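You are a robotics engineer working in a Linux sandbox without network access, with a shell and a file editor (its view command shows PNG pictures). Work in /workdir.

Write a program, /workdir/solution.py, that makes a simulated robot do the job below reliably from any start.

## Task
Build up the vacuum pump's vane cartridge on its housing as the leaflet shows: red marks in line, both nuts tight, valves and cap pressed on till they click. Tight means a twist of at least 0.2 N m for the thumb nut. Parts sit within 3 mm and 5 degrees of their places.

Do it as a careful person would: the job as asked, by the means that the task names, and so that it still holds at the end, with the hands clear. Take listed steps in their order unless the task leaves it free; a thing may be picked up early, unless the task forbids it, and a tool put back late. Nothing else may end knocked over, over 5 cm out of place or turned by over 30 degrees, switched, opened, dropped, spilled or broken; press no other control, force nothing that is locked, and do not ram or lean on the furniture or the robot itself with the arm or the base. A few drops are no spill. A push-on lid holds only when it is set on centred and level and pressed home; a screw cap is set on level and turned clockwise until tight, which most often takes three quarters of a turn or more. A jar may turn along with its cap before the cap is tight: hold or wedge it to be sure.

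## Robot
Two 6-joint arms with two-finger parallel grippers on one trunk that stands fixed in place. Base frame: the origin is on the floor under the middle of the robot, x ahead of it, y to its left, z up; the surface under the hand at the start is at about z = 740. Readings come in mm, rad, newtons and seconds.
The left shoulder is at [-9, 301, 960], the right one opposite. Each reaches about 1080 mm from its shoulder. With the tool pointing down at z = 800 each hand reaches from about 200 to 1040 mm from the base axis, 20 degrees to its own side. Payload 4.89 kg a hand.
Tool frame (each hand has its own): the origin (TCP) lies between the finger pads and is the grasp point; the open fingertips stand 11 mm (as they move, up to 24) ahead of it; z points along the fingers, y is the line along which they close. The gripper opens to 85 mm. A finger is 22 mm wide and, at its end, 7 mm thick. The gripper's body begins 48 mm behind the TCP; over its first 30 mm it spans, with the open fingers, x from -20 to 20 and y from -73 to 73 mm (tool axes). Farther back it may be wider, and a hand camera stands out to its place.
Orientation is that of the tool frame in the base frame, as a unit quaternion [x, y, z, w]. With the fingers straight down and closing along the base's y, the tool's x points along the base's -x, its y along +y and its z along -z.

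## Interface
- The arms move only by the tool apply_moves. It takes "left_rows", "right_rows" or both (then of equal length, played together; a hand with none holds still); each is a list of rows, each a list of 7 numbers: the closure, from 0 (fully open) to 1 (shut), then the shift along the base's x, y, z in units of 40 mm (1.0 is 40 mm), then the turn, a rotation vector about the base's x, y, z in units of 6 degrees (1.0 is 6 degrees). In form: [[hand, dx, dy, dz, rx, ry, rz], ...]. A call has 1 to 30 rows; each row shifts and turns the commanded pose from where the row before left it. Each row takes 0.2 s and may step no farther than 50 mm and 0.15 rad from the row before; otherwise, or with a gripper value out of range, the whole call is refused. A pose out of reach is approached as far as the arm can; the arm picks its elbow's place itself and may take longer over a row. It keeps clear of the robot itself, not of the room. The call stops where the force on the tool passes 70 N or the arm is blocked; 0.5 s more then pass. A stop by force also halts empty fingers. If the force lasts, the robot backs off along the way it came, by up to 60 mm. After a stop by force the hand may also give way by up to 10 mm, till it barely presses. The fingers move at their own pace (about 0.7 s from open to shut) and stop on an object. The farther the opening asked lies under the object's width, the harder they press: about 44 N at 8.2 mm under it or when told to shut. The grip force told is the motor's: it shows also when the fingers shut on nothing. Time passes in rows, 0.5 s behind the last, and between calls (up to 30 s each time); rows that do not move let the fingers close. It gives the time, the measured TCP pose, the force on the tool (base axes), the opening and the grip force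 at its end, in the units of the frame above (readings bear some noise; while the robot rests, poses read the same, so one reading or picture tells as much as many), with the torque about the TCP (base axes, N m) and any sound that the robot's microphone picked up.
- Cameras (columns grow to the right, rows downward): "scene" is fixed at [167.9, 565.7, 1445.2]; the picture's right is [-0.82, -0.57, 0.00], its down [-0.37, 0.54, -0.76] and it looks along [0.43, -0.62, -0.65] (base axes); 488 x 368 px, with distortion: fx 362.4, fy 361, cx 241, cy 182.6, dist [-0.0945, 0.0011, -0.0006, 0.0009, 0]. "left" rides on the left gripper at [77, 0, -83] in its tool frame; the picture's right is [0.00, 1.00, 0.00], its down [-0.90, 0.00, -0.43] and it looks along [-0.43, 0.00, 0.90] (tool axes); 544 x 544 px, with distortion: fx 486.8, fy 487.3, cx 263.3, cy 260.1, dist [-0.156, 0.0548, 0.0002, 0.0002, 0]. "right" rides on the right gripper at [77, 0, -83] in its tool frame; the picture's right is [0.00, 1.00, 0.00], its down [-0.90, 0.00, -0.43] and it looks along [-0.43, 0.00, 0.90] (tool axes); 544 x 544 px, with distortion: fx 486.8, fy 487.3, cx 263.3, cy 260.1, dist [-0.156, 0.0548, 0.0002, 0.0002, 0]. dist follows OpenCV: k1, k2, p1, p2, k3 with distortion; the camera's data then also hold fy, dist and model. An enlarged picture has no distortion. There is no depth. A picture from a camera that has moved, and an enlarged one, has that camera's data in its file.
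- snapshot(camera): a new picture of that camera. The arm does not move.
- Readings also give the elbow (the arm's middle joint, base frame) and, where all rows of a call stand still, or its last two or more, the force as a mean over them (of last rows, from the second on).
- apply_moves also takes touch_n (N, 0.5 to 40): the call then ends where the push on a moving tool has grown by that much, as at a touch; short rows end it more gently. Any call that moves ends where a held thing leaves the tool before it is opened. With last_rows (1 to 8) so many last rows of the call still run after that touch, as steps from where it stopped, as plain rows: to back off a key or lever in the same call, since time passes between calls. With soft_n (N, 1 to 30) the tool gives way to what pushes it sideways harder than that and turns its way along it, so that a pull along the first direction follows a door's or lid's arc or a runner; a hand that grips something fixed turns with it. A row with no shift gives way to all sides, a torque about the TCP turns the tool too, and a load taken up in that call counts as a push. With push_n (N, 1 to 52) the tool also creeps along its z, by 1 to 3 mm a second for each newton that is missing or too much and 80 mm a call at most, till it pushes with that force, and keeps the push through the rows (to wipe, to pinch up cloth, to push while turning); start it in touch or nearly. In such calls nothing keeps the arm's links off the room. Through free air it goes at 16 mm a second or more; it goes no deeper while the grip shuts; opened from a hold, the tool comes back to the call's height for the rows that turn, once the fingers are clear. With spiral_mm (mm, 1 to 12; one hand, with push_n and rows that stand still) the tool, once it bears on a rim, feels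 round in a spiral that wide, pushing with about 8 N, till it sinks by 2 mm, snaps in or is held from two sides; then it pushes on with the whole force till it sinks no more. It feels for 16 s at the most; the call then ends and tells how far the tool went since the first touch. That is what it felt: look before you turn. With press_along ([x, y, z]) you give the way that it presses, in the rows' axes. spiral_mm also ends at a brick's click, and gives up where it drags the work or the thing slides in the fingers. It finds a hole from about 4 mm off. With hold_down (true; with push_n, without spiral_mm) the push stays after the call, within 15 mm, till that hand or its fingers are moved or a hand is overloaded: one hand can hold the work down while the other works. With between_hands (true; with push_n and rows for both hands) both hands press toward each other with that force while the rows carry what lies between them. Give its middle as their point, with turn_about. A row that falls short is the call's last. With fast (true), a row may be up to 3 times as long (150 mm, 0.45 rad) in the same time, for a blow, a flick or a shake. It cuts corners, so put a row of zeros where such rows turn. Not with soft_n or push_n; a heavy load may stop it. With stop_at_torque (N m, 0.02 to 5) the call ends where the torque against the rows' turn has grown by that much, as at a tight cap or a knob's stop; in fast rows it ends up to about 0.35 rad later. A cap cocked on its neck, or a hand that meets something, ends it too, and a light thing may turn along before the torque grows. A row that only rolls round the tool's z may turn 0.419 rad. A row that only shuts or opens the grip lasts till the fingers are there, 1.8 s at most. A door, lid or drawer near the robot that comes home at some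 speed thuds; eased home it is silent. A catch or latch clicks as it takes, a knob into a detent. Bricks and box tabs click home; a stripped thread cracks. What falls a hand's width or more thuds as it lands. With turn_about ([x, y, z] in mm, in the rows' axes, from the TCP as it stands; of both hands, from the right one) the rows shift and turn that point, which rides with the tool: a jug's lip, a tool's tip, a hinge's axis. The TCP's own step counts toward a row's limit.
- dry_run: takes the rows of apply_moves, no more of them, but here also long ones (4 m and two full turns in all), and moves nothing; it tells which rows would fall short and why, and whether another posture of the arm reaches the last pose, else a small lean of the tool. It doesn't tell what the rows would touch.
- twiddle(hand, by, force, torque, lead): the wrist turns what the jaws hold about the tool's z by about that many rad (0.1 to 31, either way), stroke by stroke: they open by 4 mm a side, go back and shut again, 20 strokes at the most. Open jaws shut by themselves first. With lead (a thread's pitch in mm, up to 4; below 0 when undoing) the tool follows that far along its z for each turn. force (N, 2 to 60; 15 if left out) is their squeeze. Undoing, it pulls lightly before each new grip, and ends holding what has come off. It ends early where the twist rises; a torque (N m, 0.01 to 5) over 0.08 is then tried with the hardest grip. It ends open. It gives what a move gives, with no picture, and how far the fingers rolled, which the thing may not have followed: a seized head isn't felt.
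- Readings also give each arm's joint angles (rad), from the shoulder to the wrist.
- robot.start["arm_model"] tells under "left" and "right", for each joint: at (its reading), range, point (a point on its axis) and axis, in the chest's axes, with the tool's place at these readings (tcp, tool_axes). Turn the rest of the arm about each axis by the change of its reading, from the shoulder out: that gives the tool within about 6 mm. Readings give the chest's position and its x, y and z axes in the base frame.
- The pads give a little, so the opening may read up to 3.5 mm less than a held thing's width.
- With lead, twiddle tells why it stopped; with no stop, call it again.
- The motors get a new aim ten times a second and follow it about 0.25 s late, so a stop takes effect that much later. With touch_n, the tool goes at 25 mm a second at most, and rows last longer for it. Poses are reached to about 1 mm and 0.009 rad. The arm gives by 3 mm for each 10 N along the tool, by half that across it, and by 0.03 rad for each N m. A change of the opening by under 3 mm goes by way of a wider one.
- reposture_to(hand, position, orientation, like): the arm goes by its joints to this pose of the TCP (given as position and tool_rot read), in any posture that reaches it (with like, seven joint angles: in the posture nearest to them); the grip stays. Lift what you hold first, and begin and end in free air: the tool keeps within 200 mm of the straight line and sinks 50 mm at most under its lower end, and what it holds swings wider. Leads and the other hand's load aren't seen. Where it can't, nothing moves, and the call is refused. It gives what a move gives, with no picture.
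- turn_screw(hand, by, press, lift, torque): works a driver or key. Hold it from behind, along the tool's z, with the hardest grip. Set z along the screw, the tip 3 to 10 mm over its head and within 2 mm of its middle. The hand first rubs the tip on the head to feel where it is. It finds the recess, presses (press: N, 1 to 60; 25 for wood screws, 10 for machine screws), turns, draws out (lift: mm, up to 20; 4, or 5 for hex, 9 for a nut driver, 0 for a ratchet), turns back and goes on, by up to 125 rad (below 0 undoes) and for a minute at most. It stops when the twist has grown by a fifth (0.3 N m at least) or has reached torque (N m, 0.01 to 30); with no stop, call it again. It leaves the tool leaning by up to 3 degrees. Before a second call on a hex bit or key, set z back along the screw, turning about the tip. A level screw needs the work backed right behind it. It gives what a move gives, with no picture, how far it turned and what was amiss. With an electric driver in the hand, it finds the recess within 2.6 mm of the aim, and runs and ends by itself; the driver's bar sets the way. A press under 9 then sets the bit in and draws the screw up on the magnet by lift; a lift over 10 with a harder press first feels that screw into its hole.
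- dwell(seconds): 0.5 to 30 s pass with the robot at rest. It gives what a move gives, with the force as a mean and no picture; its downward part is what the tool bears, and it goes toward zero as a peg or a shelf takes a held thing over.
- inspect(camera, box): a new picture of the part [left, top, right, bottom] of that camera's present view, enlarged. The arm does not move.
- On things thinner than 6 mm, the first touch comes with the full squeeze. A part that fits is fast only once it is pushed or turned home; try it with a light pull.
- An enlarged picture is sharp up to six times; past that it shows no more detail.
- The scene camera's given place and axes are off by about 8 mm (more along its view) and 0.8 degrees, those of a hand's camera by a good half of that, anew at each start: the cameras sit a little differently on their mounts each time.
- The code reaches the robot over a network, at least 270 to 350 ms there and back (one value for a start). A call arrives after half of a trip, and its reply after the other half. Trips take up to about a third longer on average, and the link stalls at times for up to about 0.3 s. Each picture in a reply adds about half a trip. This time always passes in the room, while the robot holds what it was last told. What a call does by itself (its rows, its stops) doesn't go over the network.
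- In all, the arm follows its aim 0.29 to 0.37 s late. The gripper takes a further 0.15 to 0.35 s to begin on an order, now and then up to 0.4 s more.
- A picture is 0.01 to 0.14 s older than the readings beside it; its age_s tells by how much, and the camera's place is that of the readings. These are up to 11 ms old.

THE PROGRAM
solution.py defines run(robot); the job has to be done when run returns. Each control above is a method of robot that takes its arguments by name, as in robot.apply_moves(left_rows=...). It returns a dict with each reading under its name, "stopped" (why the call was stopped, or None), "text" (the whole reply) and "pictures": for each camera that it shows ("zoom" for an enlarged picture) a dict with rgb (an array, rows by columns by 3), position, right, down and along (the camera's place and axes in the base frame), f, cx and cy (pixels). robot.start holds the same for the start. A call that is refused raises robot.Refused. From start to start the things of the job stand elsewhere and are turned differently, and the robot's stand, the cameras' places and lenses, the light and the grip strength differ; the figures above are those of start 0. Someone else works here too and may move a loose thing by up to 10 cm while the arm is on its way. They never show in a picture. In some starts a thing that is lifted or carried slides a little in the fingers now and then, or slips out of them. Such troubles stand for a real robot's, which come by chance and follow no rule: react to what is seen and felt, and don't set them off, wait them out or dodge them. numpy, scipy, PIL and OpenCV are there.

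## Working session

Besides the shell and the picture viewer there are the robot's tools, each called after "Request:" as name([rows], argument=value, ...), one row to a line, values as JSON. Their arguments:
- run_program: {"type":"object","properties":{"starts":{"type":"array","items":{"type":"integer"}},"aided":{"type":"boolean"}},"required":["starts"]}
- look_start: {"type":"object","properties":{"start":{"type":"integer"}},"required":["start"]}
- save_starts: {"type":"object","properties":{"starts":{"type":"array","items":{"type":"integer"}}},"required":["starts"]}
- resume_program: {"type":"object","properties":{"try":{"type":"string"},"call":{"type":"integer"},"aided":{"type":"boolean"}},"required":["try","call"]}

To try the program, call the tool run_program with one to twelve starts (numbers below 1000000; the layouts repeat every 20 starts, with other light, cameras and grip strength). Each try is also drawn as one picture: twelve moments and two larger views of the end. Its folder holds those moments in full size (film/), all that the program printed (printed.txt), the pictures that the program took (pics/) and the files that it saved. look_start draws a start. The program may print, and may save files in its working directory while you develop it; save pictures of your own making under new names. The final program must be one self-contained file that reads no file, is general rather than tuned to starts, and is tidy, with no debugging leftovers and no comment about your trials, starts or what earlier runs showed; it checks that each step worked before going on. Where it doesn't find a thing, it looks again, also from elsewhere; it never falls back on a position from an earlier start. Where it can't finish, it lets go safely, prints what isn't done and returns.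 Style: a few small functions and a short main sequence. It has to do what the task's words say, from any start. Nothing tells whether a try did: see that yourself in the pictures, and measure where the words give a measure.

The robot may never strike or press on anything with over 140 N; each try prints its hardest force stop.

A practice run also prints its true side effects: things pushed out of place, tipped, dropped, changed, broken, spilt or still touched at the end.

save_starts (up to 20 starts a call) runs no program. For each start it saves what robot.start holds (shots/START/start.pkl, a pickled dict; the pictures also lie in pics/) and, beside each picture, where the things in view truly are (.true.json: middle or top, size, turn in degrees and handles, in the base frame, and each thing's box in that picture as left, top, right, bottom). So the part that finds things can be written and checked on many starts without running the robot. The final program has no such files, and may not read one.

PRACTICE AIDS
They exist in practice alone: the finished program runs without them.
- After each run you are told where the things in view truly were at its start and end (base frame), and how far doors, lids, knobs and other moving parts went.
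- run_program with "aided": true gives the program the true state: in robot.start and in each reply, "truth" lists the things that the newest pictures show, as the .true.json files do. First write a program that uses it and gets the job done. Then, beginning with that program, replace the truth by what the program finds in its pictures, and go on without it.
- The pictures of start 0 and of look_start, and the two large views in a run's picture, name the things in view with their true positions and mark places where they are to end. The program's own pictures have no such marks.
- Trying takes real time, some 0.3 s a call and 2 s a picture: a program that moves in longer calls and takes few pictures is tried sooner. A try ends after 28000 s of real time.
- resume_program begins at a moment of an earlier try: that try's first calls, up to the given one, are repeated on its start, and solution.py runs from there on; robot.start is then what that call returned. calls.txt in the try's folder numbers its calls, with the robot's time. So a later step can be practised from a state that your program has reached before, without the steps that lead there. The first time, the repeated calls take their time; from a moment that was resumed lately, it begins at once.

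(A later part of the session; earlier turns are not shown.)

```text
c534 1505s check thumb nut False [-0.27  0.04  6.8 ] 0.00 0.84 [v53]
c540 1519s postures [(15, 0.48, 0), (-1, 0.35, 2), (-30, 0.26, 0)] 
c540 1519s colour [0.62, 0.79, 0.96] 0.33 
c540 1519s examined thumb nut [715.91 -96.41 865.48] 8 15 [715.51 -92.85 858.68] 0 0.00 [e540] T:[]
the thumb nut is no longer there
c540 1519s recover [ 715.6 -118.9  981.9] 85.20 
c544 1534s check thumb nut False [-0.24  0.03  6.93] 0.00 0.88 [v54]
c550 1548s postures [(15, 0.48, 0), (-1, 0.34, 0), (-22, 0.28, 0)] 
c550 1548s colour [0.58, 0.79, 0.96] 0.25 
c550 1548s examined thumb nut [715.9  -96.44 865.61] 8 15 [715.54 -92.67 858.68] 0 0.00 [e550] T:[]
the thumb nut is no longer there
c550 1548s recover [ 715.6 -119.3  982.8] 85.20 
c554 1562s check thumb nut False [-0.3   0.1   6.69] 0.00 0.86 [v55]
c560 1576s postures [(13, 0.49, 0), (-8, 0.31, 3), (-25, 0.27, 0)] 
c560 1576s colour [0.67, 0.79, 0.96] 0.38 
c560 1576s examined thumb nut [715.97 -96.38 865.37] 8 15 [715.58 -92.83 858.68] 0 0.00 [e560] T:[]
the thumb nut is no longer there
Stopped, as the thumb nut could not be set in its place. Not done: thumb nut, bearing cap, exhaust valve, exhaust valve.
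c561 1589s cpu 243.04 
............................................................................................................................................................................................................................................................................................................................................................................................................................................................................................................................................................................................................................................................................................................................................................................................................................................................................................................................................................................................................................................................................................................................................

start 163: the program ran to its end; ended at 1463 s after 465 calls; force stops 0; side effects: none; picture: runs/019_start163/film.png
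truly, at the start (base frame, mm): shaft seal middle [802.0, -173.0, 744.0], turned 113.0 degrees; tall rotor middle [553.0, 241.0, 752.0], turned 148.0 degrees; tall stator middle [607.0, 116.0, 752.0], turned -117.0 degrees; tall vane middle [728.0, -206.0, 764.0], turned -90.0 degrees; tall vane middle [728.0, -242.0, 764.0], turned -90.0 degrees; short rotor middle [418.0, 7.0, 748.0], turned 120.0 degrees; short stator middle [684.0, 261.0, 748.0], turned -80.0 degrees; short vane middle [609.0, 33.0, 748.0], turned 173.0 degrees; short vane middle [618.0, -385.0, 748.0], turned -127.0 degrees; middle plate middle [732.0, 139.0, 745.0], turned -83.0 degrees; end cover middle [539.0, -260.0, 749.0], turned 90.0 degrees; dowel pin middle [764.0, -224.0, 794.0], turned -90.0 degrees; spacer collar middle [567.0, -30.0, 745.0], turned -11.0 degrees; dowel pin middle [764.0, -296.0, 794.0], turned -90.0 degrees; spacer collar middle [516.0, -127.0, 745.0], turned -140.0 degrees; thumb nut middle [800.0, -17.0, 747.0], turned -38.0 degrees
truly, at the end (base frame, mm): tall rotor middle [716.0, -60.0, 792.0], turned 90.0 degrees; tall stator middle [716.0, -60.0, 792.0], turned -90.0 degrees; short stator middle [716.0, -60.0, 822.0], turned -90.0 degrees; short vane middle [716.0, -75.0, 822.0], turned -89.0 degrees; middle plate middle [716.0, -60.0, 809.0], turned -90.0 degrees; end cover middle [716.0, -60.0, 839.0], turned -90.0 degrees; dowel pin middle [695.0, -34.0, 810.0], turned -70.0 degrees; spacer collar middle [715.0, -23.0, 847.0], turned -33.0 degrees; dowel pin middle [695.0, -86.0, 810.0], turned -80.0 degrees; spacer collar middle [716.0, -97.0, 847.0], turned -142.0 degrees; thumb nut middle [716.0, -23.0, 859.0], turned -84.0 degrees; exhaust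 valve middle [735.0, -77.0, 848.0], turned -44.0 degrees; thumb nut middle [716.0, -97.0, 859.0], turned -158.0 degrees; exhaust valve middle [735.0, -43.0, 848.0], turned 80.0 degrees; bearing cap middle [716.0, -60.0, 848.0], turned 21.0 degrees; spreader disc middle [576.0, 400.0, 745.0], turned -90.0 degrees
22 1349s == step 18 exhaust valve 
c424 1355s plan (7, 7, 7, 12) [ 375.46 -206.14  739.85] -0.00 right plain direct 
c426 1360s look exhaust valve 12 right [ 375.46 -206.14  739.85] [0.11 0.27 0.  ] 0.91 [v41]
c432 1370s gripped 14.30 free 0 room 6.00 grip [ 7.  -0.  30.2] 0 27.00 slip [-0.03 -0.11 -0.65] 
c436 1379s off by [-0.29 -0.2   0.76] [-0.36 -0.33  0.03] 
c437 1381s lowered 1.30 
c438 1384s   ! apply_moves  [('heard', 'snap')] 
c438 1384s pressed 22 871.40 True 
c442 1390s check exhaust valve True [ 0.02  0.02 -0.36] 0.00 0.91 [v42]
c442 1390s rotor [0.1  0.07] -0.35 
c442 1390s == step 19 exhaust valve 
c448 1404s postures [(72, 0.98, 0), (-4, 0.4, 7), (46, 0.62, 0)] 
c448 1404s colour [1.0, 0.08, 1.0] 1.00 
c448 1404s examined exhaust valve [776.35 -75.01 745.85] 8 12 [776.7  -76.69 745.85] 0 1.18 [e448] T:[]
c448 1404s plan (7, 7, 7, 12) [776.7  -76.69 739.85] 114.87 right plain direct 
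c450 1428s look exhaust valve 12 right [776.7  -76.69 739.85] [-0.24 -0.45  0.  ] 0.96 [v43]
c456 1437s gripped 13.80 free 0 room 2.20 grip [-7.  -0.  30.2] 0 27.00 slip [0.44 0.39 0.55] 
c458 1443s off by [-0.13  0.18 -0.37] [-0.1   0.23  0.14] 
c459 1444s lowered 0.80 
c460 1447s   ! apply_moves  [('heard', 'snap')] 
c460 1447s pressed 22 872.20 True 
c464 1458s check exhaust valve True [ 0.21  0.17 -0.37] 0.00 0.92 [v44]
c464 1458s rotor [0.1  0.07] -0.35 
c465 1463s cpu 165.96 
............................................................................................................................................................................................................................................................................................................................................................................................................................................................................................................................................................................................................................................................................................................................................................................................................................................................................................................................................................................................................................................................................................................................................

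start 164: the program ran to its end; ended at 1534 s after 517 calls; force stops 0; side effects: none; picture: runs/019_start164/film.png
truly, at the start (base frame, mm): shaft seal middle [606.0, -104.0, 744.0], turned -81.0 degrees; tall rotor middle [726.0, 73.0, 752.0], turned -25.0 degrees; tall stator middle [972.0, 263.0, 752.0], turned 142.0 degrees; tall vane middle [828.0, -206.0, 764.0], turned -90.0 degrees; tall vane middle [828.0, -242.0, 764.0], turned -90.0 degrees; short rotor middle [772.0, 167.0, 748.0], turned -142.0 degrees; short stator middle [578.0, 75.0, 748.0], turned -176.0 degrees; short vane middle [765.0, -126.0, 748.0], turned 140.0 degrees; short vane middle [667.0, -4.0, 748.0], turned -62.0 degrees; middle plate middle [769.0, -201.0, 745.0], turned 87.0 degrees; end cover middle [533.0, -332.0, 749.0], turned -126.0 degrees; dowel pin middle [864.0, -224.0, 794.0], turned -90.0 degrees; spacer collar middle [756.0, -355.0, 745.0], turned 11.0 degrees; dowel pin middle [864.0, -296.0, 794.0], turned -90.0 degrees; spacer collar middle [781.0, -458.0, 745.0], turned -30.0 degrees; thumb nut middle [898.0, -180.0, 747.0], turned 150.0 degrees
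truly, at the end (base frame, mm): tall stator middle [816.0, -60.0, 792.0], turned -90.0 degrees; short rotor middle [816.0, -59.0, 822.0], turned -91.0 degrees; short stator middle [817.0, -60.0, 822.0], turned -90.0 degrees; middle plate middle [817.0, -60.0, 809.0], turned -90.0 degrees; end cover middle [817.0, -60.0, 839.0], turned -90.0 degrees; dowel pin middle [796.0, -34.0, 810.0], turned -70.0 degrees; spacer collar middle [816.0, -97.0, 847.0], turned 34.0 degrees; dowel pin middle [796.0, -86.0, 810.0], turned -80.0 degrees; spacer collar middle [816.0, -23.0, 847.0], turned 27.0 degrees; thumb nut middle [816.0, -97.0, 859.0], turned 121.0 degrees; exhaust valve middle [836.0, -43.0, 848.0], turned 83.0 degrees; thumb nut middle [816.0, -23.0, 859.0], turned 140.0 degrees; exhaust valve middle [836.0, -77.0, 848.0], turned -155.0 degrees; bearing cap middle [817.0, -60.0, 848.0], turned -26.0 degrees
77 1443s lowered 1.20 
c478 1446s   ! apply_moves  [('heard', 'snap')] 
c478 1446s pressed 22 867.60 True 
c482 1454s check bearing cap True [0.03 0.36 0.46] 0.00 0.93 [v45]
c482 1454s rotor [-0.23 -0.21] -0.89 
c482 1454s == step 18 exhaust valve 
c484 1459s plan (7, 7, 7, 12) [ 674.83 -210.66  739.4 ] -0.00 right plain direct 
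c486 1464s look exhaust valve 12 right [ 674.83 -210.66  739.4 ] [ 0.73 -0.11  0.  ] 0.95 [v46]
c490 1471s gripped 14.40 free 0 room 6.00 grip [ 7.   0.  30.2] 0 27.00 slip [ 0.56 -0.37  0.2 ] 
c495 1480s off by [-0.24 -0.25 -0.52] [ 0.11 -0.11  0.02] 
c496 1482s lowered 1.10 
c497 1484s   ! apply_moves  [('heard', 'snap')] 
c497 1484s pressed 22 870.80 True 
c501 1490s check exhaust valve True [0.24 0.32 0.59] 0.00 0.95 [v47]
c501 1490s rotor [-0.23 -0.21] -0.89 
c501 1490s == step 19 exhaust valve 
c503 1499s plan (7, 7, 7, 12) [691.49 -72.48 739.4 ] -0.00 right plain direct 
c505 1508s look exhaust valve 12 right [691.49 -72.48 739.4 ] [0.38 0.11 0.  ] 0.89 [v48]
c508 1513s gripped 13.90 free 0 room 6.00 grip [ 7.  -0.  30.2] 0 27.00 slip [ 0.19  0.34 -0.6 ] 
c510 1518s off by [-0.42  0.17  0.41] [0.22 0.12 0.07] 
c511 1520s lowered 1.10 
c512 1523s   ! apply_moves  [('heard', 'snap')] 
c512 1523s pressed 22 870.80 True 
c516 1529s check exhaust valve True [0.34 0.39 0.55] 0.00 0.91 [v49]
c516 1529s rotor [-0.23 -0.21] -0.89 
c517 1534s cpu 207.44 
............................................................................................................................................................................................................................................................................................................................................................................................................................................................................................................................................................................................................................................................................................................................................................................................................................................................................................................................................................................................................................................................................................................................................

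start 167: the program ran to its end; ended at 1314 s after 434 calls; force stops 0; side effects: none; picture: runs/019_start167/film.png
truly, at the start (base frame, mm): shaft seal middle [494.0, -38.0, 744.0], turned 122.0 degrees; tall rotor middle [475.0, -147.0, 752.0], turned -75.0 degrees; tall stator middle [602.0, -172.0, 752.0], turned -133.0 degrees; tall vane middle [728.0, -306.0, 764.0], turned -90.0 degrees; tall vane middle [728.0, -342.0, 764.0], turned -90.0 degrees; short rotor middle [843.0, 99.0, 748.0], turned 99.0 degrees; short stator middle [668.0, 6.0, 748.0], turned -109.0 degrees; short vane middle [489.0, -295.0, 748.0], turned 12.0 degrees; short vane middle [813.0, -292.0, 748.0], turned 158.0 degrees; middle plate middle [683.0, 158.0, 745.0], turned 48.0 degrees; end cover middle [465.0, -368.0, 749.0], turned 174.0 degrees; dowel pin middle [764.0, -324.0, 794.0], turned -90.0 degrees; spacer collar middle [786.0, -453.0, 745.0], turned 35.0 degrees; dowel pin middle [764.0, -396.0, 794.0], turned -90.0 degrees; spacer collar middle [754.0, -84.0, 745.0], turned 149.0 degrees; thumb nut middle [729.0, -586.0, 747.0], turned 169.0 degrees
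truly, at the end (base frame, mm): tall stator middle [716.0, -160.0, 792.0], turned -90.0 degrees; short rotor middle [716.0, -160.0, 822.0], turned 90.0 degrees; short stator middle [716.0, -160.0, 822.0], turned -90.0 degrees; middle plate middle [716.0, -160.0, 809.0], turned -90.0 degrees; end cover middle [716.0, -160.0, 839.0], turned -90.0 degrees; dowel pin middle [695.0, -134.0, 810.0], turned -65.0 degrees; spacer collar middle [716.0, -197.0, 847.0], turned 73.0 degrees; dowel pin middle [695.0, -186.0, 810.0], turned -70.0 degrees; spacer collar middle [716.0, -123.0, 847.0], turned -97.0 degrees; thumb nut middle [716.0, -197.0, 859.0], turned -167.0 degrees; exhaust valve middle [735.0, -143.0, 848.0], turned -179.0 degrees; thumb nut middle [716.0, -123.0, 859.0], turned -60.0 degrees; exhaust valve middle [735.0, -177.0, 848.0], turned 5.0 degrees; bearing cap middle [716.0, -160.0, 848.0], turned -140.0 degrees; brass strainer middle [576.0, 395.0, 745.0], turned -90.0 degrees; spreader disc middle [576.0, 300.0, 745.0], turned -90.0 degrees
.16  0.05] 
c392 1210s lowered 1.10 
c393 1212s   ! apply_moves  [('heard', 'snap')] 
c393 1212s pressed 22 870.00 True 
c397 1220s check bearing cap True [-0.17 -0.25 -0.05] 0.00 0.96 [v39]
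c397 1220s rotor [0. 0.] -0.00 
c397 1220s == step 18 exhaust valve 
c399 1232s plan (7, 7, 7, 12) [ 806.68 -132.36  739.58] -0.00 right plain direct 
c401 1244s look exhaust valve 12 right [ 806.68 -132.36  739.58] [0.52 0.19 0.  ] 0.98 [v40]
c408 1254s gripped 14.00 free 0 room 6.00 grip [ 7.  -0.  30.2] 0 27.00 slip [-0.37 -0.01 -0.28] 
c411 1261s off by [-0.31  0.43 -0.34] [ 0.34 -0.34  0.11] 
c412 1263s lowered -0.10 
c413 1265s   ! apply_moves  [('heard', 'snap')] 
c413 1265s pressed 22 870.60 True 
c417 1271s check exhaust valve True [-0.28 -0.06 -0.65] 0.00 0.83 [v41]
c417 1271s rotor [0. 0.] -0.00 
c417 1271s == step 19 exhaust valve 
c419 1280s plan (7, 7, 7, 12) [588.35 -86.26 739.58] -0.00 right plain direct 
c421 1287s look exhaust valve 12 right [588.35 -86.26 739.58] [0.4  0.46 0.  ] 0.90 [v42]
c424 1292s gripped 14.10 free 0 room 6.00 grip [ 7.  -0.  30.2] 0 27.00 slip [0.55 0.51 0.12] 
c427 1299s off by [0.06 0.19 0.22] [-0.01  0.11  0.04] 
c428 1301s lowered 1.30 
c429 1303s   ! apply_moves  [('heard', 'snap')] 
c429 1303s pressed 22 872.20 True 
c433 1310s check exhaust valve True [ 0.15 -0.02 -0.46] 0.00 0.85 [v43]
c433 1310s rotor [0. 0.] -0.00 
c434 1314s cpu 152.37 
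............................................................................................................................................................................................................................................................................................................................................................................................................................................................................................................................................................................................................................................................................................................................................................................................................................................................................................................................................................................................................................................................................................................................................

start 169: the program ran to its end; ended at 1377 s after 466 calls; force stops 0; side effects: none; picture: runs/019_start169/film.png
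truly, at the start (base frame, mm): shaft seal middle [665.0, -187.0, 744.0], turned 128.0 degrees; tall rotor middle [568.0, 283.0, 752.0], turned -25.0 degrees; tall stator middle [599.0, -76.0, 752.0], turned 94.0 degrees; tall vane middle [728.0, -206.0, 764.0], turned -90.0 degrees; tall vane middle [728.0, -242.0, 764.0], turned -90.0 degrees; short rotor middle [522.0, 177.0, 748.0], turned 87.0 degrees; short stator middle [813.0, 293.0, 748.0], turned -142.0 degrees; short vane middle [510.0, -438.0, 748.0], turned -33.0 degrees; short vane middle [678.0, -24.0, 760.0], turned -25.0 degrees; middle plate middle [726.0, 119.0, 745.0], turned -89.0 degrees; end cover middle [484.0, -187.0, 749.0], turned -24.0 degrees; dowel pin middle [764.0, -224.0, 794.0], turned -90.0 degrees; spacer collar middle [474.0, -297.0, 745.0], turned 81.0 degrees; dowel pin middle [764.0, -296.0, 794.0], turned -90.0 degrees; spacer collar middle [683.0, -335.0, 745.0], turned 158.0 degrees; thumb nut middle [856.0, -365.0, 747.0], turned -155.0 degrees
truly, at the end (base frame, mm): tall stator middle [716.0, -60.0, 792.0], turned -90.0 degrees; short stator middle [716.0, -60.0, 822.0], turned -90.0 degrees; middle plate middle [716.0, -60.0, 809.0], turned -90.0 degrees; end cover middle [716.0, -60.0, 839.0], turned -90.0 degrees; dowel pin middle [696.0, -34.0, 810.0], turned -70.0 degrees; spacer collar middle [716.0, -97.0, 847.0], turned 91.0 degrees; dowel pin middle [695.0, -86.0, 810.0], turned -81.0 degrees; spacer collar middle [716.0, -23.0, 847.0], turned 158.0 degrees; thumb nut middle [716.0, -23.0, 859.0], turned -175.0 degrees; exhaust valve middle [735.0, -77.0, 848.0], turned -179.0 degrees; thumb nut middle [716.0, -97.0, 859.0], turned -176.0 degrees; exhaust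 valve middle [735.0, -43.0, 848.0], turned -20.0 degrees; bearing cap middle [716.0, -60.0, 848.0], turned -1.0 degrees; spreader disc middle [576.0, 400.0, 745.0], turned -90.0 degrees; brass strainer middle [576.0, 495.0, 745.0], turned -90.0 degrees; paper cartridge middle [676.0, 400.0, 766.0], turned -90.0 degrees
428 1268s check bearing cap True [ 0.48 -0.48  0.34] 0.00 0.93 [v44]
c428 1268s rotor [0.11 0.47] 1.93 
c428 1268s == step 18 exhaust valve 
c430 1276s plan (7, 7, 7, 12) [ 626.25 -164.69  739.48] -0.00 right plain direct 
c432 1283s look exhaust valve 12 right [ 626.25 -164.69  739.48] [0.13 0.14 0.  ] 0.95 [v45]
c435 1288s gripped 13.60 free 0 room 6.00 grip [ 7.  -0.  30.2] 0 27.00 slip [ 0.35 -0.02  0.53] 
c441 1298s off by [ 0.63 -0.29  0.07] [-0.01 -0.23 -0.23] 
c442 1300s lowered 4.70 
c443 1307s wiggled [0.01 0.09 0.9 ] [ 0.35  0.21 -0.12] 
c444 1309s   ! apply_moves  [('heard', 'snap')] 
c444 1309s pressed 22 872.00 True 
c448 1315s check exhaust valve True [0.14 0.   0.14] 0.00 0.96 [v46]
c448 1315s rotor [0.11 0.47] 1.93 
c448 1315s == step 19 exhaust valve 
c450 1330s plan (7, 7, 7, 12) [683.66  22.38 739.48] -0.00 right plain direct 
c452 1342s look exhaust valve 12 right [683.66  22.38 739.48] [0.05 0.19 0.  ] 0.94 [v47]
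c455 1347s gripped 13.80 free 0 room 5.40 grip [ 7.   0.  30.2] 0 27.00 slip [ 0.01 -0.09  0.82] 
c458 1355s off by [ 0.44 -0.05  0.83] [0.22 0.24 0.09] 
c459 1357s lowered 4.90 
c460 1364s wiggled [-0.23 -0.36  1.  ] [0.22 0.24 0.09] 
c461 1366s   ! apply_moves  [('heard', 'snap')] 
c461 1366s pressed 22 872.60 True 
c465 1372s check exhaust valve True [ 0.38 -0.03 -0.07] 0.00 0.95 [v48]
c465 1372s rotor [0.11 0.47] 1.93 
c466 1377s cpu 142.98 
............................................................................................................................................................................................................................................................................................................................................................................................................................................................................................................................................................................................................................................................................................................................................................................................................................................................................................................................................................................................................................................................................................................................................

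start 172: the program ran to its end; ended at 1303 s after 445 calls; force stops 0; side effects: none; picture: runs/019_start172/film.png
truly, at the start (base frame, mm): shaft seal middle [835.0, 161.0, 744.0], turned -50.0 degrees; tall rotor middle [512.0, 6.0, 752.0], turned 94.0 degrees; tall stator middle [690.0, -124.0, 752.0], turned -85.0 degrees; tall vane middle [828.0, -242.0, 764.0], turned -90.0 degrees; short rotor middle [695.0, 106.0, 748.0], turned -3.0 degrees; short stator middle [650.0, 262.0, 748.0], turned -102.0 degrees; short vane middle [614.0, -256.0, 748.0], turned -157.0 degrees; short vane middle [943.0, -333.0, 748.0], turned 56.0 degrees; middle plate middle [924.0, 240.0, 745.0], turned 125.0 degrees; end cover middle [528.0, -96.0, 749.0], turned 180.0 degrees; dowel pin middle [864.0, -224.0, 794.0], turned -90.0 degrees; spacer collar middle [609.0, -197.0, 745.0], turned -145.0 degrees; dowel pin middle [864.0, -296.0, 794.0], turned -90.0 degrees; spacer collar middle [622.0, -273.0, 745.0], turned 69.0 degrees; thumb nut middle [687.0, -362.0, 747.0], turned 101.0 degrees; exhaust valve middle [788.0, -258.0, 746.0], turned -165.0 degrees
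truly, at the end (base frame, mm): tall stator middle [816.0, -60.0, 792.0], turned -90.0 degrees; short stator middle [816.0, -59.0, 822.0], turned -90.0 degrees; middle plate middle [816.0, -60.0, 809.0], turned -90.0 degrees; end cover middle [816.0, -59.0, 839.0], turned -90.0 degrees; dowel pin middle [795.0, -34.0, 810.0], turned -69.0 degrees; spacer collar middle [817.0, -96.0, 847.0], turned -143.0 degrees; dowel pin middle [796.0, -86.0, 810.0], turned -81.0 degrees; spacer collar middle [816.0, -22.0, 847.0], turned 68.0 degrees; thumb nut middle [816.0, -97.0, 859.0], turned 76.0 degrees; exhaust valve middle [835.0, -76.0, 848.0], turned -164.0 degrees; thumb nut middle [816.0, -23.0, 859.0], turned -77.0 degrees; exhaust valve middle [835.0, -42.0, 848.0], turned -108.0 degrees; bearing cap middle [816.0, -59.0, 848.0], turned 162.0 degrees; spreader disc middle [676.0, 400.0, 745.0], turned -90.0 degrees; brass strainer middle [676.0, 495.0, 745.0], turned -90.0 degrees
ered 1.20 
c409 1209s   ! apply_moves  [('heard', 'snap')] 
c409 1209s pressed 22 869.50 True 
c413 1218s check bearing cap True [-0.17 -0.41  0.52] 0.00 0.95 [v41]
c413 1218s rotor [0.15 0.49] -0.10 
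c413 1218s == step 18 exhaust valve 
c415 1230s plan (7, 7, 7, 12) [ 793.33 -183.68  739.3 ] -0.00 right plain direct 
c417 1240s look exhaust valve 12 right [ 793.33 -183.68  739.3 ] [-0.05  0.44  0.  ] 0.92 [v42]
c420 1244s gripped 13.50 free 0 room 6.00 grip [ 7.  -0.  30.2] 0 27.00 slip [-0.03  0.01 -0.8 ] 
c422 1252s off by [-0.11 -0.27 -0.64] [ 0.23 -0.34  0.12] 
c423 1254s lowered 0.80 
c424 1256s   ! apply_moves  [('heard', 'snap')] 
c424 1256s pressed 22 870.40 True 
c428 1262s check exhaust valve True [-0.27 -0.02 -0.07] 0.00 0.95 [v43]
c428 1262s rotor [0.15 0.49] -0.10 
c428 1262s == step 19 exhaust valve 
c430 1269s plan (7, 7, 7, 12) [ 786.96 -257.75  739.3 ] -0.00 right plain direct 
c432 1275s look exhaust valve 12 right [ 786.96 -257.75  739.3 ] [0.61 0.15 0.  ] 0.97 [v44]
c435 1280s gripped 13.70 free 0 room 5.32 grip [ 7.   0.  30.2] 0 27.00 slip [-0.46  0.32  0.5 ] 
c438 1287s off by [ 0.25 -0.37  0.5 ] [ 0.23 -0.    0.23] 
c439 1289s lowered 1.50 
c440 1292s   ! apply_moves  [('heard', 'snap')] 
c440 1292s pressed 22 872.20 True 
c444 1298s check exhaust valve True [-0.21  0.02 -0.37] 0.00 0.92 [v45]
c444 1298s rotor [0.15 0.49] -0.10 
c445 1303s cpu 121.06 
............................................................................................................................................................................................................................................................................................................................................................................................................................................................................................................................................................................................................................................................................................................................................................................................................................................................................................................................................................................................................................................................................................................................................

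start 173: the program ran to its end; ended at 3762 s after 1348 calls; force stops 0; side effects: none; picture: runs/019_start173/film.png
truly, at the start (base frame, mm): shaft seal middle [583.0, -128.0, 744.0], turned 73.0 degrees; tall rotor middle [558.0, 255.0, 752.0], turned 13.0 degrees; tall stator middle [503.0, -17.0, 752.0], turned 5.0 degrees; tall vane middle [728.0, -206.0, 764.0], turned -90.0 degrees; tall vane middle [728.0, -242.0, 764.0], turned -90.0 degrees; short rotor middle [675.0, 295.0, 748.0], turned 104.0 degrees; short stator middle [653.0, 126.0, 748.0], turned -65.0 degrees; short vane middle [701.0, 14.0, 748.0], turned 171.0 degrees; short vane middle [499.0, -404.0, 748.0], turned 157.0 degrees; middle plate middle [779.0, 86.0, 745.0], turned 172.0 degrees; end cover middle [555.0, -211.0, 749.0], turned 92.0 degrees; dowel pin middle [764.0, -224.0, 794.0], turned -90.0 degrees; spacer collar middle [789.0, -21.0, 745.0], turned -177.0 degrees; dowel pin middle [764.0, -296.0, 794.0], turned -90.0 degrees; spacer collar middle [773.0, -125.0, 745.0], turned 77.0 degrees; thumb nut middle [687.0, -344.0, 747.0], turned 7.0 degrees
truly, at the end (base frame, mm): tall stator middle [716.0, -60.0, 792.0], turned -90.0 degrees; short rotor middle [716.0, -60.0, 822.0], turned 92.0 degrees; short stator middle [716.0, -59.0, 822.0], turned -90.0 degrees; short vane middle [703.0, -331.0, 742.0], turned 173.0 degrees; middle plate middle [716.0, -60.0, 809.0], turned -90.0 degrees; end cover middle [555.0, -211.0, 749.0], turned 92.0 degrees; dowel pin middle [764.0, -224.0, 794.0], turned -90.0 degrees; spacer collar middle [789.0, -21.0, 745.0], turned -177.0 degrees; dowel pin middle [765.0, -296.0, 794.0], turned -90.0 degrees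; spacer collar middle [773.0, -125.0, 745.0], turned 77.0 degrees; thumb nut middle [687.0, -344.0, 747.0], turned 7.0 degrees; exhaust valve middle [534.0, -131.0, 746.0], turned 152.0 degrees; thumb nut middle [643.0, -372.0, 747.0], turned -12.0 degrees; exhaust valve middle [703.0, -450.0, 746.0], turned -41.0 degrees; bearing cap middle [797.0, -409.0, 746.0], turned 158.0 degrees; spreader disc middle [576.0, 400.0, 745.0], turned -90.0 degrees
:[]
c1329 3650s postures [(25, 0.68, 44), (45, 0.78, 0), (25, 0.66, 68), (11, 0.38, 0), (1, 0.35, 0)] 
c1329 3650s colour [0.62, 0.54, 0.42] 0.58 
c1329 3650s examined short vane [ 703.55 -330.56  741.91] 8 3.90 [ 703.51 -330.44  741.91] 0 0.88 [e1329] T:[]
c1329 3650s plan (7.8, 6.25, 0.5, 3.9) [ 703.51 -330.44  739.96] -96.49 right None None 
there is no room to take the short vane
c1329 3650s recover [ 703.3 -351.4  909. ] 84.90 
c1333 3687s search short vane [] [[702.0, -327.0, 745.0], [642.0, -389.0, 745.0]] [v391]
c1341 3703s postures [(28, 0.7, 55), (44, 0.76, 0), (27, 0.68, 66), (12, 0.39, 0), (18, 0.49, 2)] 
c1341 3703s colour [0.58, 0.54, 0.38] 0.67 
c1341 3703s examined short vane [ 702.78 -328.15  744.96] 11.12 3.90 [ 703.56 -330.41  741.91] 0 0.88 [e1341] T:[]
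c1347 3728s postures [(27, 0.7, 55), (48, 0.79, 0), (19, 0.61, 59), (11, 0.38, 0), (3, 0.41, 1)] 
c1347 3728s colour [0.67, 0.58, 0.42] 0.62 
c1347 3728s examined short vane [ 703.56 -330.41  741.91] 8 3.90 [ 703.65 -330.22  741.91] 0 0.90 [e1347] T:[]
c1347 3728s plan (7.8, 6.25, 0.5, 3.9) [ 703.65 -330.22  739.96] -96.62 right None None 
there is no room to take the short vane
Stopped, as the short vane could not be set in its place. Not done: short vane, end cover, dowel pin, dowel pin, spacer collar, spacer collar, thumb nut, thumb nut, bearing cap, exhaust valve, exhaust valve.
c1348 3762s cpu 1271.02 
............................................................................................................................................................................................................................................................................................................................................................................................................................................................................................................................................................................................................................................................................................................................................................................................................................................................................................................................................................................................................................................................................................................................................

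start 174: the program ran to its end; ended at 1528 s after 503 calls; force stops 0; side effects: none; picture: runs/019_start174/film.png
truly, at the start (base frame, mm): shaft seal middle [602.0, -333.0, 744.0], turned 58.0 degrees; tall rotor middle [680.0, 61.0, 752.0], turned 68.0 degrees; tall stator middle [574.0, 27.0, 752.0], turned 11.0 degrees; tall vane middle [728.0, -306.0, 764.0], turned -90.0 degrees; tall vane middle [728.0, -342.0, 764.0], turned -90.0 degrees; short rotor middle [742.0, 58.0, 748.0], turned 110.0 degrees; short stator middle [722.0, -37.0, 748.0], turned 92.0 degrees; short vane middle [594.0, -282.0, 748.0], turned -15.0 degrees; short vane middle [639.0, -111.0, 748.0], turned 104.0 degrees; middle plate middle [730.0, 158.0, 745.0], turned 37.0 degrees; end cover middle [504.0, -85.0, 749.0], turned 163.0 degrees; dowel pin middle [764.0, -324.0, 794.0], turned -90.0 degrees; spacer collar middle [548.0, -395.0, 745.0], turned -176.0 degrees; dowel pin middle [764.0, -396.0, 794.0], turned -90.0 degrees; spacer collar middle [551.0, -310.0, 745.0], turned 84.0 degrees; thumb nut middle [624.0, -402.0, 747.0], turned 11.0 degrees
truly, at the end (base frame, mm): tall stator middle [716.0, -159.0, 792.0], turned -90.0 degrees; short stator middle [716.0, -159.0, 822.0], turned -90.0 degrees; middle plate middle [716.0, -159.0, 809.0], turned -90.0 degrees; end cover middle [716.0, -159.0, 839.0], turned -90.0 degrees; dowel pin middle [696.0, -134.0, 810.0], turned -80.0 degrees; spacer collar middle [715.0, -122.0, 847.0], turned -152.0 degrees; dowel pin middle [696.0, -185.0, 810.0], turned -70.0 degrees; spacer collar middle [715.0, -197.0, 847.0], turned 94.0 degrees; thumb nut middle [716.0, -123.0, 859.0], turned -1.0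 degrees; exhaust valve middle [735.0, -142.0, 848.0], turned 123.0 degrees; thumb nut middle [716.0, -197.0, 859.0], turned -14.0 degrees; exhaust valve middle [735.0, -176.0, 848.0], turned -135.0 degrees; bearing cap middle [716.0, -159.0, 848.0], turned -123.0 degrees; brass strainer middle [576.0, 395.0, 745.0], turned -90.0 degrees; spreader disc middle [576.0, 300.0, 745.0], turned -90.0 degrees; paper cartridge middle [676.0, 300.0, 766.0], turned -90.0 degrees
v59]
c462 1410s search exhaust valve [] [v60]
c464 1416s search exhaust valve [((7, 7, 7, 12), array([ 491., -172.,  739.]), 0.61)] [] [v61]
c470 1430s postures [(14, 0.51, 14), (99, 0.75, 0), (-12, 0.32, 14)] 
c470 1430s colour [1.0, 1.0, 1.0] 1.00 
c470 1430s examined exhaust valve [ 491.3  -172.35  745.16] 8 14 [ 493.09 -172.19  746.16] 0 0.95 [e470] T:[]
c470 1430s plan (6.0, 7, 0.5, 14) [ 493.09 -172.19  739.16] -58.71 right turn (np.float64(0.0), np.float64(-135.0)) 
c475 1452s gripped 13.70 free 0 room 6.00 grip [-10.12   0.    27.04] 49 27.00 slip [-0.11  0.34 -0.55] 
c478 1463s lowered 0.08 
c486 1481s postures [(118, 0.98, 0), (8, 0.43, 2), (87, 0.63, 0)] 
c486 1481s colour [1.0, 1.0, 1.0] 1.00 
c486 1481s examined exhaust valve [ 580.94 -159.75  745.16] 8 12 [ 579.77 -158.76  745.16] 0 1.18 [e486] T:[]
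c486 1481s plan (7, 7, 7, 12) [ 579.77 -158.76  739.16] 68.73 right plain direct 
c488 1499s look exhaust valve 12 right [ 579.77 -158.76  739.16] [ 0.34 -0.27  0.  ] 0.81 [v62]
c491 1504s gripped 13.60 free 0 room 6.00 grip [ 7.  -0.  30.2] 0 27.00 slip [-0.3  -0.5   0.55] 
c496 1513s off by [-0.05 -0.13 -0.69] [0.11 0.11 0.28] 
c497 1515s lowered 1.40 
c498 1518s   ! apply_moves  [('heard', 'snap')] 
c498 1518s pressed 22 872.00 True 
c502 1524s check exhaust valve True [ 0.05 -0.03 -0.31] 0.00 0.85 [v63]
c502 1524s rotor [ 0.13 -0.23] -0.62 
c503 1528s cpu 263.07 
............................................................................................................................................................................................................................................................................................................................................................................................................................................................................................................................................................................................................................................................................................................................................................................................................................................................................................................................................................................................................................................................................................................................................

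start 177: the program ran to its end; ended at 1395 s after 465 calls; force stops 0; side effects: none; picture: runs/019_start177/film.png
truly, at the start (base frame, mm): shaft seal middle [517.0, -179.0, 744.0], turned -140.0 degrees; tall rotor middle [588.0, 203.0, 752.0], turned 68.0 degrees; tall stator middle [556.0, 107.0, 752.0], turned 118.0 degrees; tall vane middle [728.0, -206.0, 764.0], turned -90.0 degrees; tall vane middle [728.0, -242.0, 764.0], turned -90.0 degrees; short rotor middle [733.0, 271.0, 748.0], turned 142.0 degrees; short stator middle [655.0, 77.0, 748.0], turned 86.0 degrees; short vane middle [728.0, -136.0, 748.0], turned -73.0 degrees; short vane middle [625.0, -211.0, 748.0], turned -25.0 degrees; middle plate middle [924.0, 216.0, 745.0], turned 3.0 degrees; end cover middle [578.0, -46.0, 749.0], turned 94.0 degrees; dowel pin middle [764.0, -224.0, 794.0], turned -90.0 degrees; spacer collar middle [665.0, -282.0, 745.0], turned 45.0 degrees; dowel pin middle [764.0, -296.0, 794.0], turned -90.0 degrees; spacer collar middle [602.0, -294.0, 745.0], turned -131.0 degrees; thumb nut middle [375.0, -295.0, 747.0], turned 64.0 degrees
truly, at the end (base frame, mm): tall stator middle [716.0, -60.0, 792.0], turned -90.0 degrees; short rotor middle [716.0, -60.0, 822.0], turned 91.0 degrees; short stator middle [716.0, -60.0, 822.0], turned -90.0 degrees; middle plate middle [716.0, -59.0, 809.0], turned -90.0 degrees; end cover middle [716.0, -60.0, 839.0], turned -90.0 degrees; dowel pin middle [695.0, -34.0, 810.0], turned -70.0 degrees; spacer collar middle [715.0, -97.0, 847.0], turned 56.0 degrees; dowel pin middle [696.0, -86.0, 810.0], turned -80.0 degrees; spacer collar middle [715.0, -23.0, 847.0], turned -130.0 degrees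; thumb nut middle [716.0, -97.0, 859.0], turned 47.0 degrees; exhaust valve middle [735.0, -43.0, 848.0], turned 27.0 degrees; thumb nut middle [716.0, -23.0, 859.0], turned -82.0 degrees; exhaust valve middle [735.0, -77.0, 848.0], turned 31.0 degrees; bearing cap middle [716.0, -60.0, 848.0], turned -69.0 degrees; paper cartridge middle [676.0, 400.0, 766.0], turned -90.0 degrees
heard', 'snap')] 
c425 1306s pressed 22 869.50 True 
c429 1314s check bearing cap True [ 0.02 -0.34  0.13] 0.00 0.94 [v44]
c429 1314s rotor [0.22 0.25] 1.07 
c429 1314s == step 18 exhaust valve 
c431 1320s plan (7, 7, 7, 12) [511.06 -78.51 739.38] -0.00 right plain direct 
c433 1325s look exhaust valve 12 right [511.06 -78.51 739.38] [0.08 0.44 0.  ] 0.92 [v45]
c436 1330s gripped 14.10 free 0 room 6.00 grip [ 7.   0.  30.2] 0 27.00 slip [-0.55 -0.04 -0.38] 
c439 1337s off by [0.2  0.22 0.61] [-0.23  0.11 -0.24] 
c440 1339s lowered 4.20 
c441 1346s wiggled [0.06 0.01 0.1 ] [-0.23  0.34 -0.13] 
c442 1348s   ! apply_moves  [('heard', 'snap')] 
c442 1348s pressed 22 870.50 True 
c446 1354s check exhaust valve True [-0.04 -0.03 -0.29] 0.00 0.93 [v46]
c446 1354s rotor [0.22 0.25] 1.07 
c446 1354s == step 19 exhaust valve 
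c448 1360s plan (7, 7, 7, 12) [ 800.15 -249.94  739.38] -0.00 right plain direct 
c450 1366s look exhaust valve 12 right [ 800.15 -249.94  739.38] [0.62 0.29 0.  ] 0.95 [v47]
c454 1372s gripped 14.40 free 0 room 6.00 grip [ 7.   0.  30.2] 0 27.00 slip [-0.5   0.13 -0.58] 
c458 1380s off by [-0.47 -0.26 -0.01] [-0.11 -0.11  0.1 ] 
c459 1382s lowered 0.70 
c460 1384s   ! apply_moves  [('heard', 'snap')] 
c460 1384s pressed 22 870.50 True 
c464 1390s check exhaust valve True [-0.04  0.1  -0.26] 0.00 0.92 [v48]
c464 1390s rotor [0.22 0.25] 1.07 
c465 1395s cpu 146.76 
............................................................................................................................................................................................................................................................................................................................................................................................................................................................................................................................................................................................................................................................................................................................................................................................................................................................................................................................................................................................................................................................................................................................................

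start 178: the program ran to its end; ended at 1623 s after 497 calls; force stops 0; side effects: none; picture: runs/019_start178/film.png
truly, at the start (base frame, mm): shaft seal middle [578.0, -449.0, 744.0], turned 147.0 degrees; tall rotor middle [683.0, 130.0, 752.0], turned 30.0 degrees; tall stator middle [750.0, 41.0, 752.0], turned 171.0 degrees; tall vane middle [728.0, -256.0, 764.0], turned -90.0 degrees; tall vane middle [728.0, -292.0, 764.0], turned -90.0 degrees; short rotor middle [555.0, 134.0, 748.0], turned 113.0 degrees; short stator middle [483.0, -75.0, 748.0], turned -99.0 degrees; short vane middle [517.0, -194.0, 748.0], turned 174.0 degrees; short vane middle [682.0, -119.0, 760.0], turned -63.0 degrees; middle plate middle [786.0, 277.0, 745.0], turned 7.0 degrees; end cover middle [384.0, -22.0, 749.0], turned 91.0 degrees; dowel pin middle [764.0, -274.0, 794.0], turned -90.0 degrees; spacer collar middle [569.0, -266.0, 745.0], turned 137.0 degrees; dowel pin middle [764.0, -346.0, 794.0], turned -90.0 degrees; spacer collar middle [780.0, -183.0, 745.0], turned -118.0 degrees; thumb nut middle [425.0, -231.0, 747.0], turned 51.0 degrees
truly, at the end (base frame, mm): tall stator middle [716.0, -110.0, 792.0], turned -90.0 degrees; short rotor middle [716.0, -110.0, 822.0], turned 92.0 degrees; short stator middle [716.0, -110.0, 822.0], turned -90.0 degrees; middle plate middle [716.0, -110.0, 809.0], turned -90.0 degrees; end cover middle [716.0, -110.0, 839.0], turned -90.0 degrees; dowel pin middle [696.0, -84.0, 810.0], turned -70.0 degrees; spacer collar middle [715.0, -147.0, 847.0], turned 150.0 degrees; dowel pin middle [696.0, -136.0, 810.0], turned -80.0 degrees; spacer collar middle [716.0, -72.0, 847.0], turned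 -108.0 degrees; thumb nut middle [716.0, -147.0, 859.0], turned 22.0 degrees; exhaust valve middle [735.0, -127.0, 848.0], turned -67.0 degrees; thumb nut middle [716.0, -73.0, 859.0], turned -20.0 degrees; exhaust valve middle [735.0, -93.0, 848.0], turned -122.0 degrees; bearing cap middle [716.0, -110.0, 848.0], turned 64.0 degrees; spreader disc middle [576.0, 350.0, 745.0], turned -90.0 degrees; brass strainer middle [576.0, 445.0, 745.0], turned -90.0 degrees
  0.07 -0.23] 
c456 1510s lowered 1.00 
c457 1512s   ! apply_moves  [('heard', 'snap')] 
c457 1512s pressed 22 869.30 True 
c461 1521s check bearing cap True [0.27 0.22 0.27] 0.00 0.93 [v50]
c461 1521s rotor [0. 0.] -0.00 
c461 1521s == step 18 exhaust valve 
c463 1534s plan (7, 7, 7, 12) [ 694.23 -268.54  739.65] -0.00 right plain direct 
c465 1546s look exhaust valve 12 right [ 694.23 -268.54  739.65] [-0.34 -0.3   0.  ] 0.93 [v51]
c469 1552s gripped 14.00 free 10 room 1.80 grip [ 7.  -0.  30.2] 0 27.00 slip [0.46 0.18 0.95] 
c472 1563s off by [0.39 0.31 0.44] [0.11 0.34 0.27] 
c473 1565s lowered 1.30 
c474 1567s   ! apply_moves  [('heard', 'snap')] 
c474 1567s pressed 22 872.90 True 
c478 1573s check exhaust valve True [0.29 0.24 0.46] 0.00 0.89 [v52]
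c478 1573s rotor [0. 0.] -0.00 
c478 1573s == step 19 exhaust valve 
c480 1583s plan (7, 7, 7, 12) [ 684.24 -226.3   739.65] -0.00 right plain direct 
c482 1592s look exhaust valve 12 right [ 684.24 -226.3   739.65] [0.41 0.06 0.  ] 0.97 [v53]
c485 1597s gripped 13.80 free 0 room 6.00 grip [ 7.   0.  30.2] 0 27.00 slip [ 0.09  0.14 -1.05] 
c490 1608s off by [ 0.5  -0.33 -0.1 ] [-0.    0.   -0.03] 
c491 1609s lowered 1.40 
c492 1612s   ! apply_moves  [('heard', 'snap')] 
c492 1612s pressed 22 870.90 True 
c496 1618s check exhaust valve True [0.33 0.19 0.43] 0.00 0.86 [v54]
c496 1618s rotor [0. 0.] -0.00 
c497 1623s cpu 223.41 
............................................................................................................................................................................................................................................................................................................................................................................................................................................................................................................................................................................................................................................................................................................................................................................................................................................................................................................................................................................................................................................................................................................................................
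```

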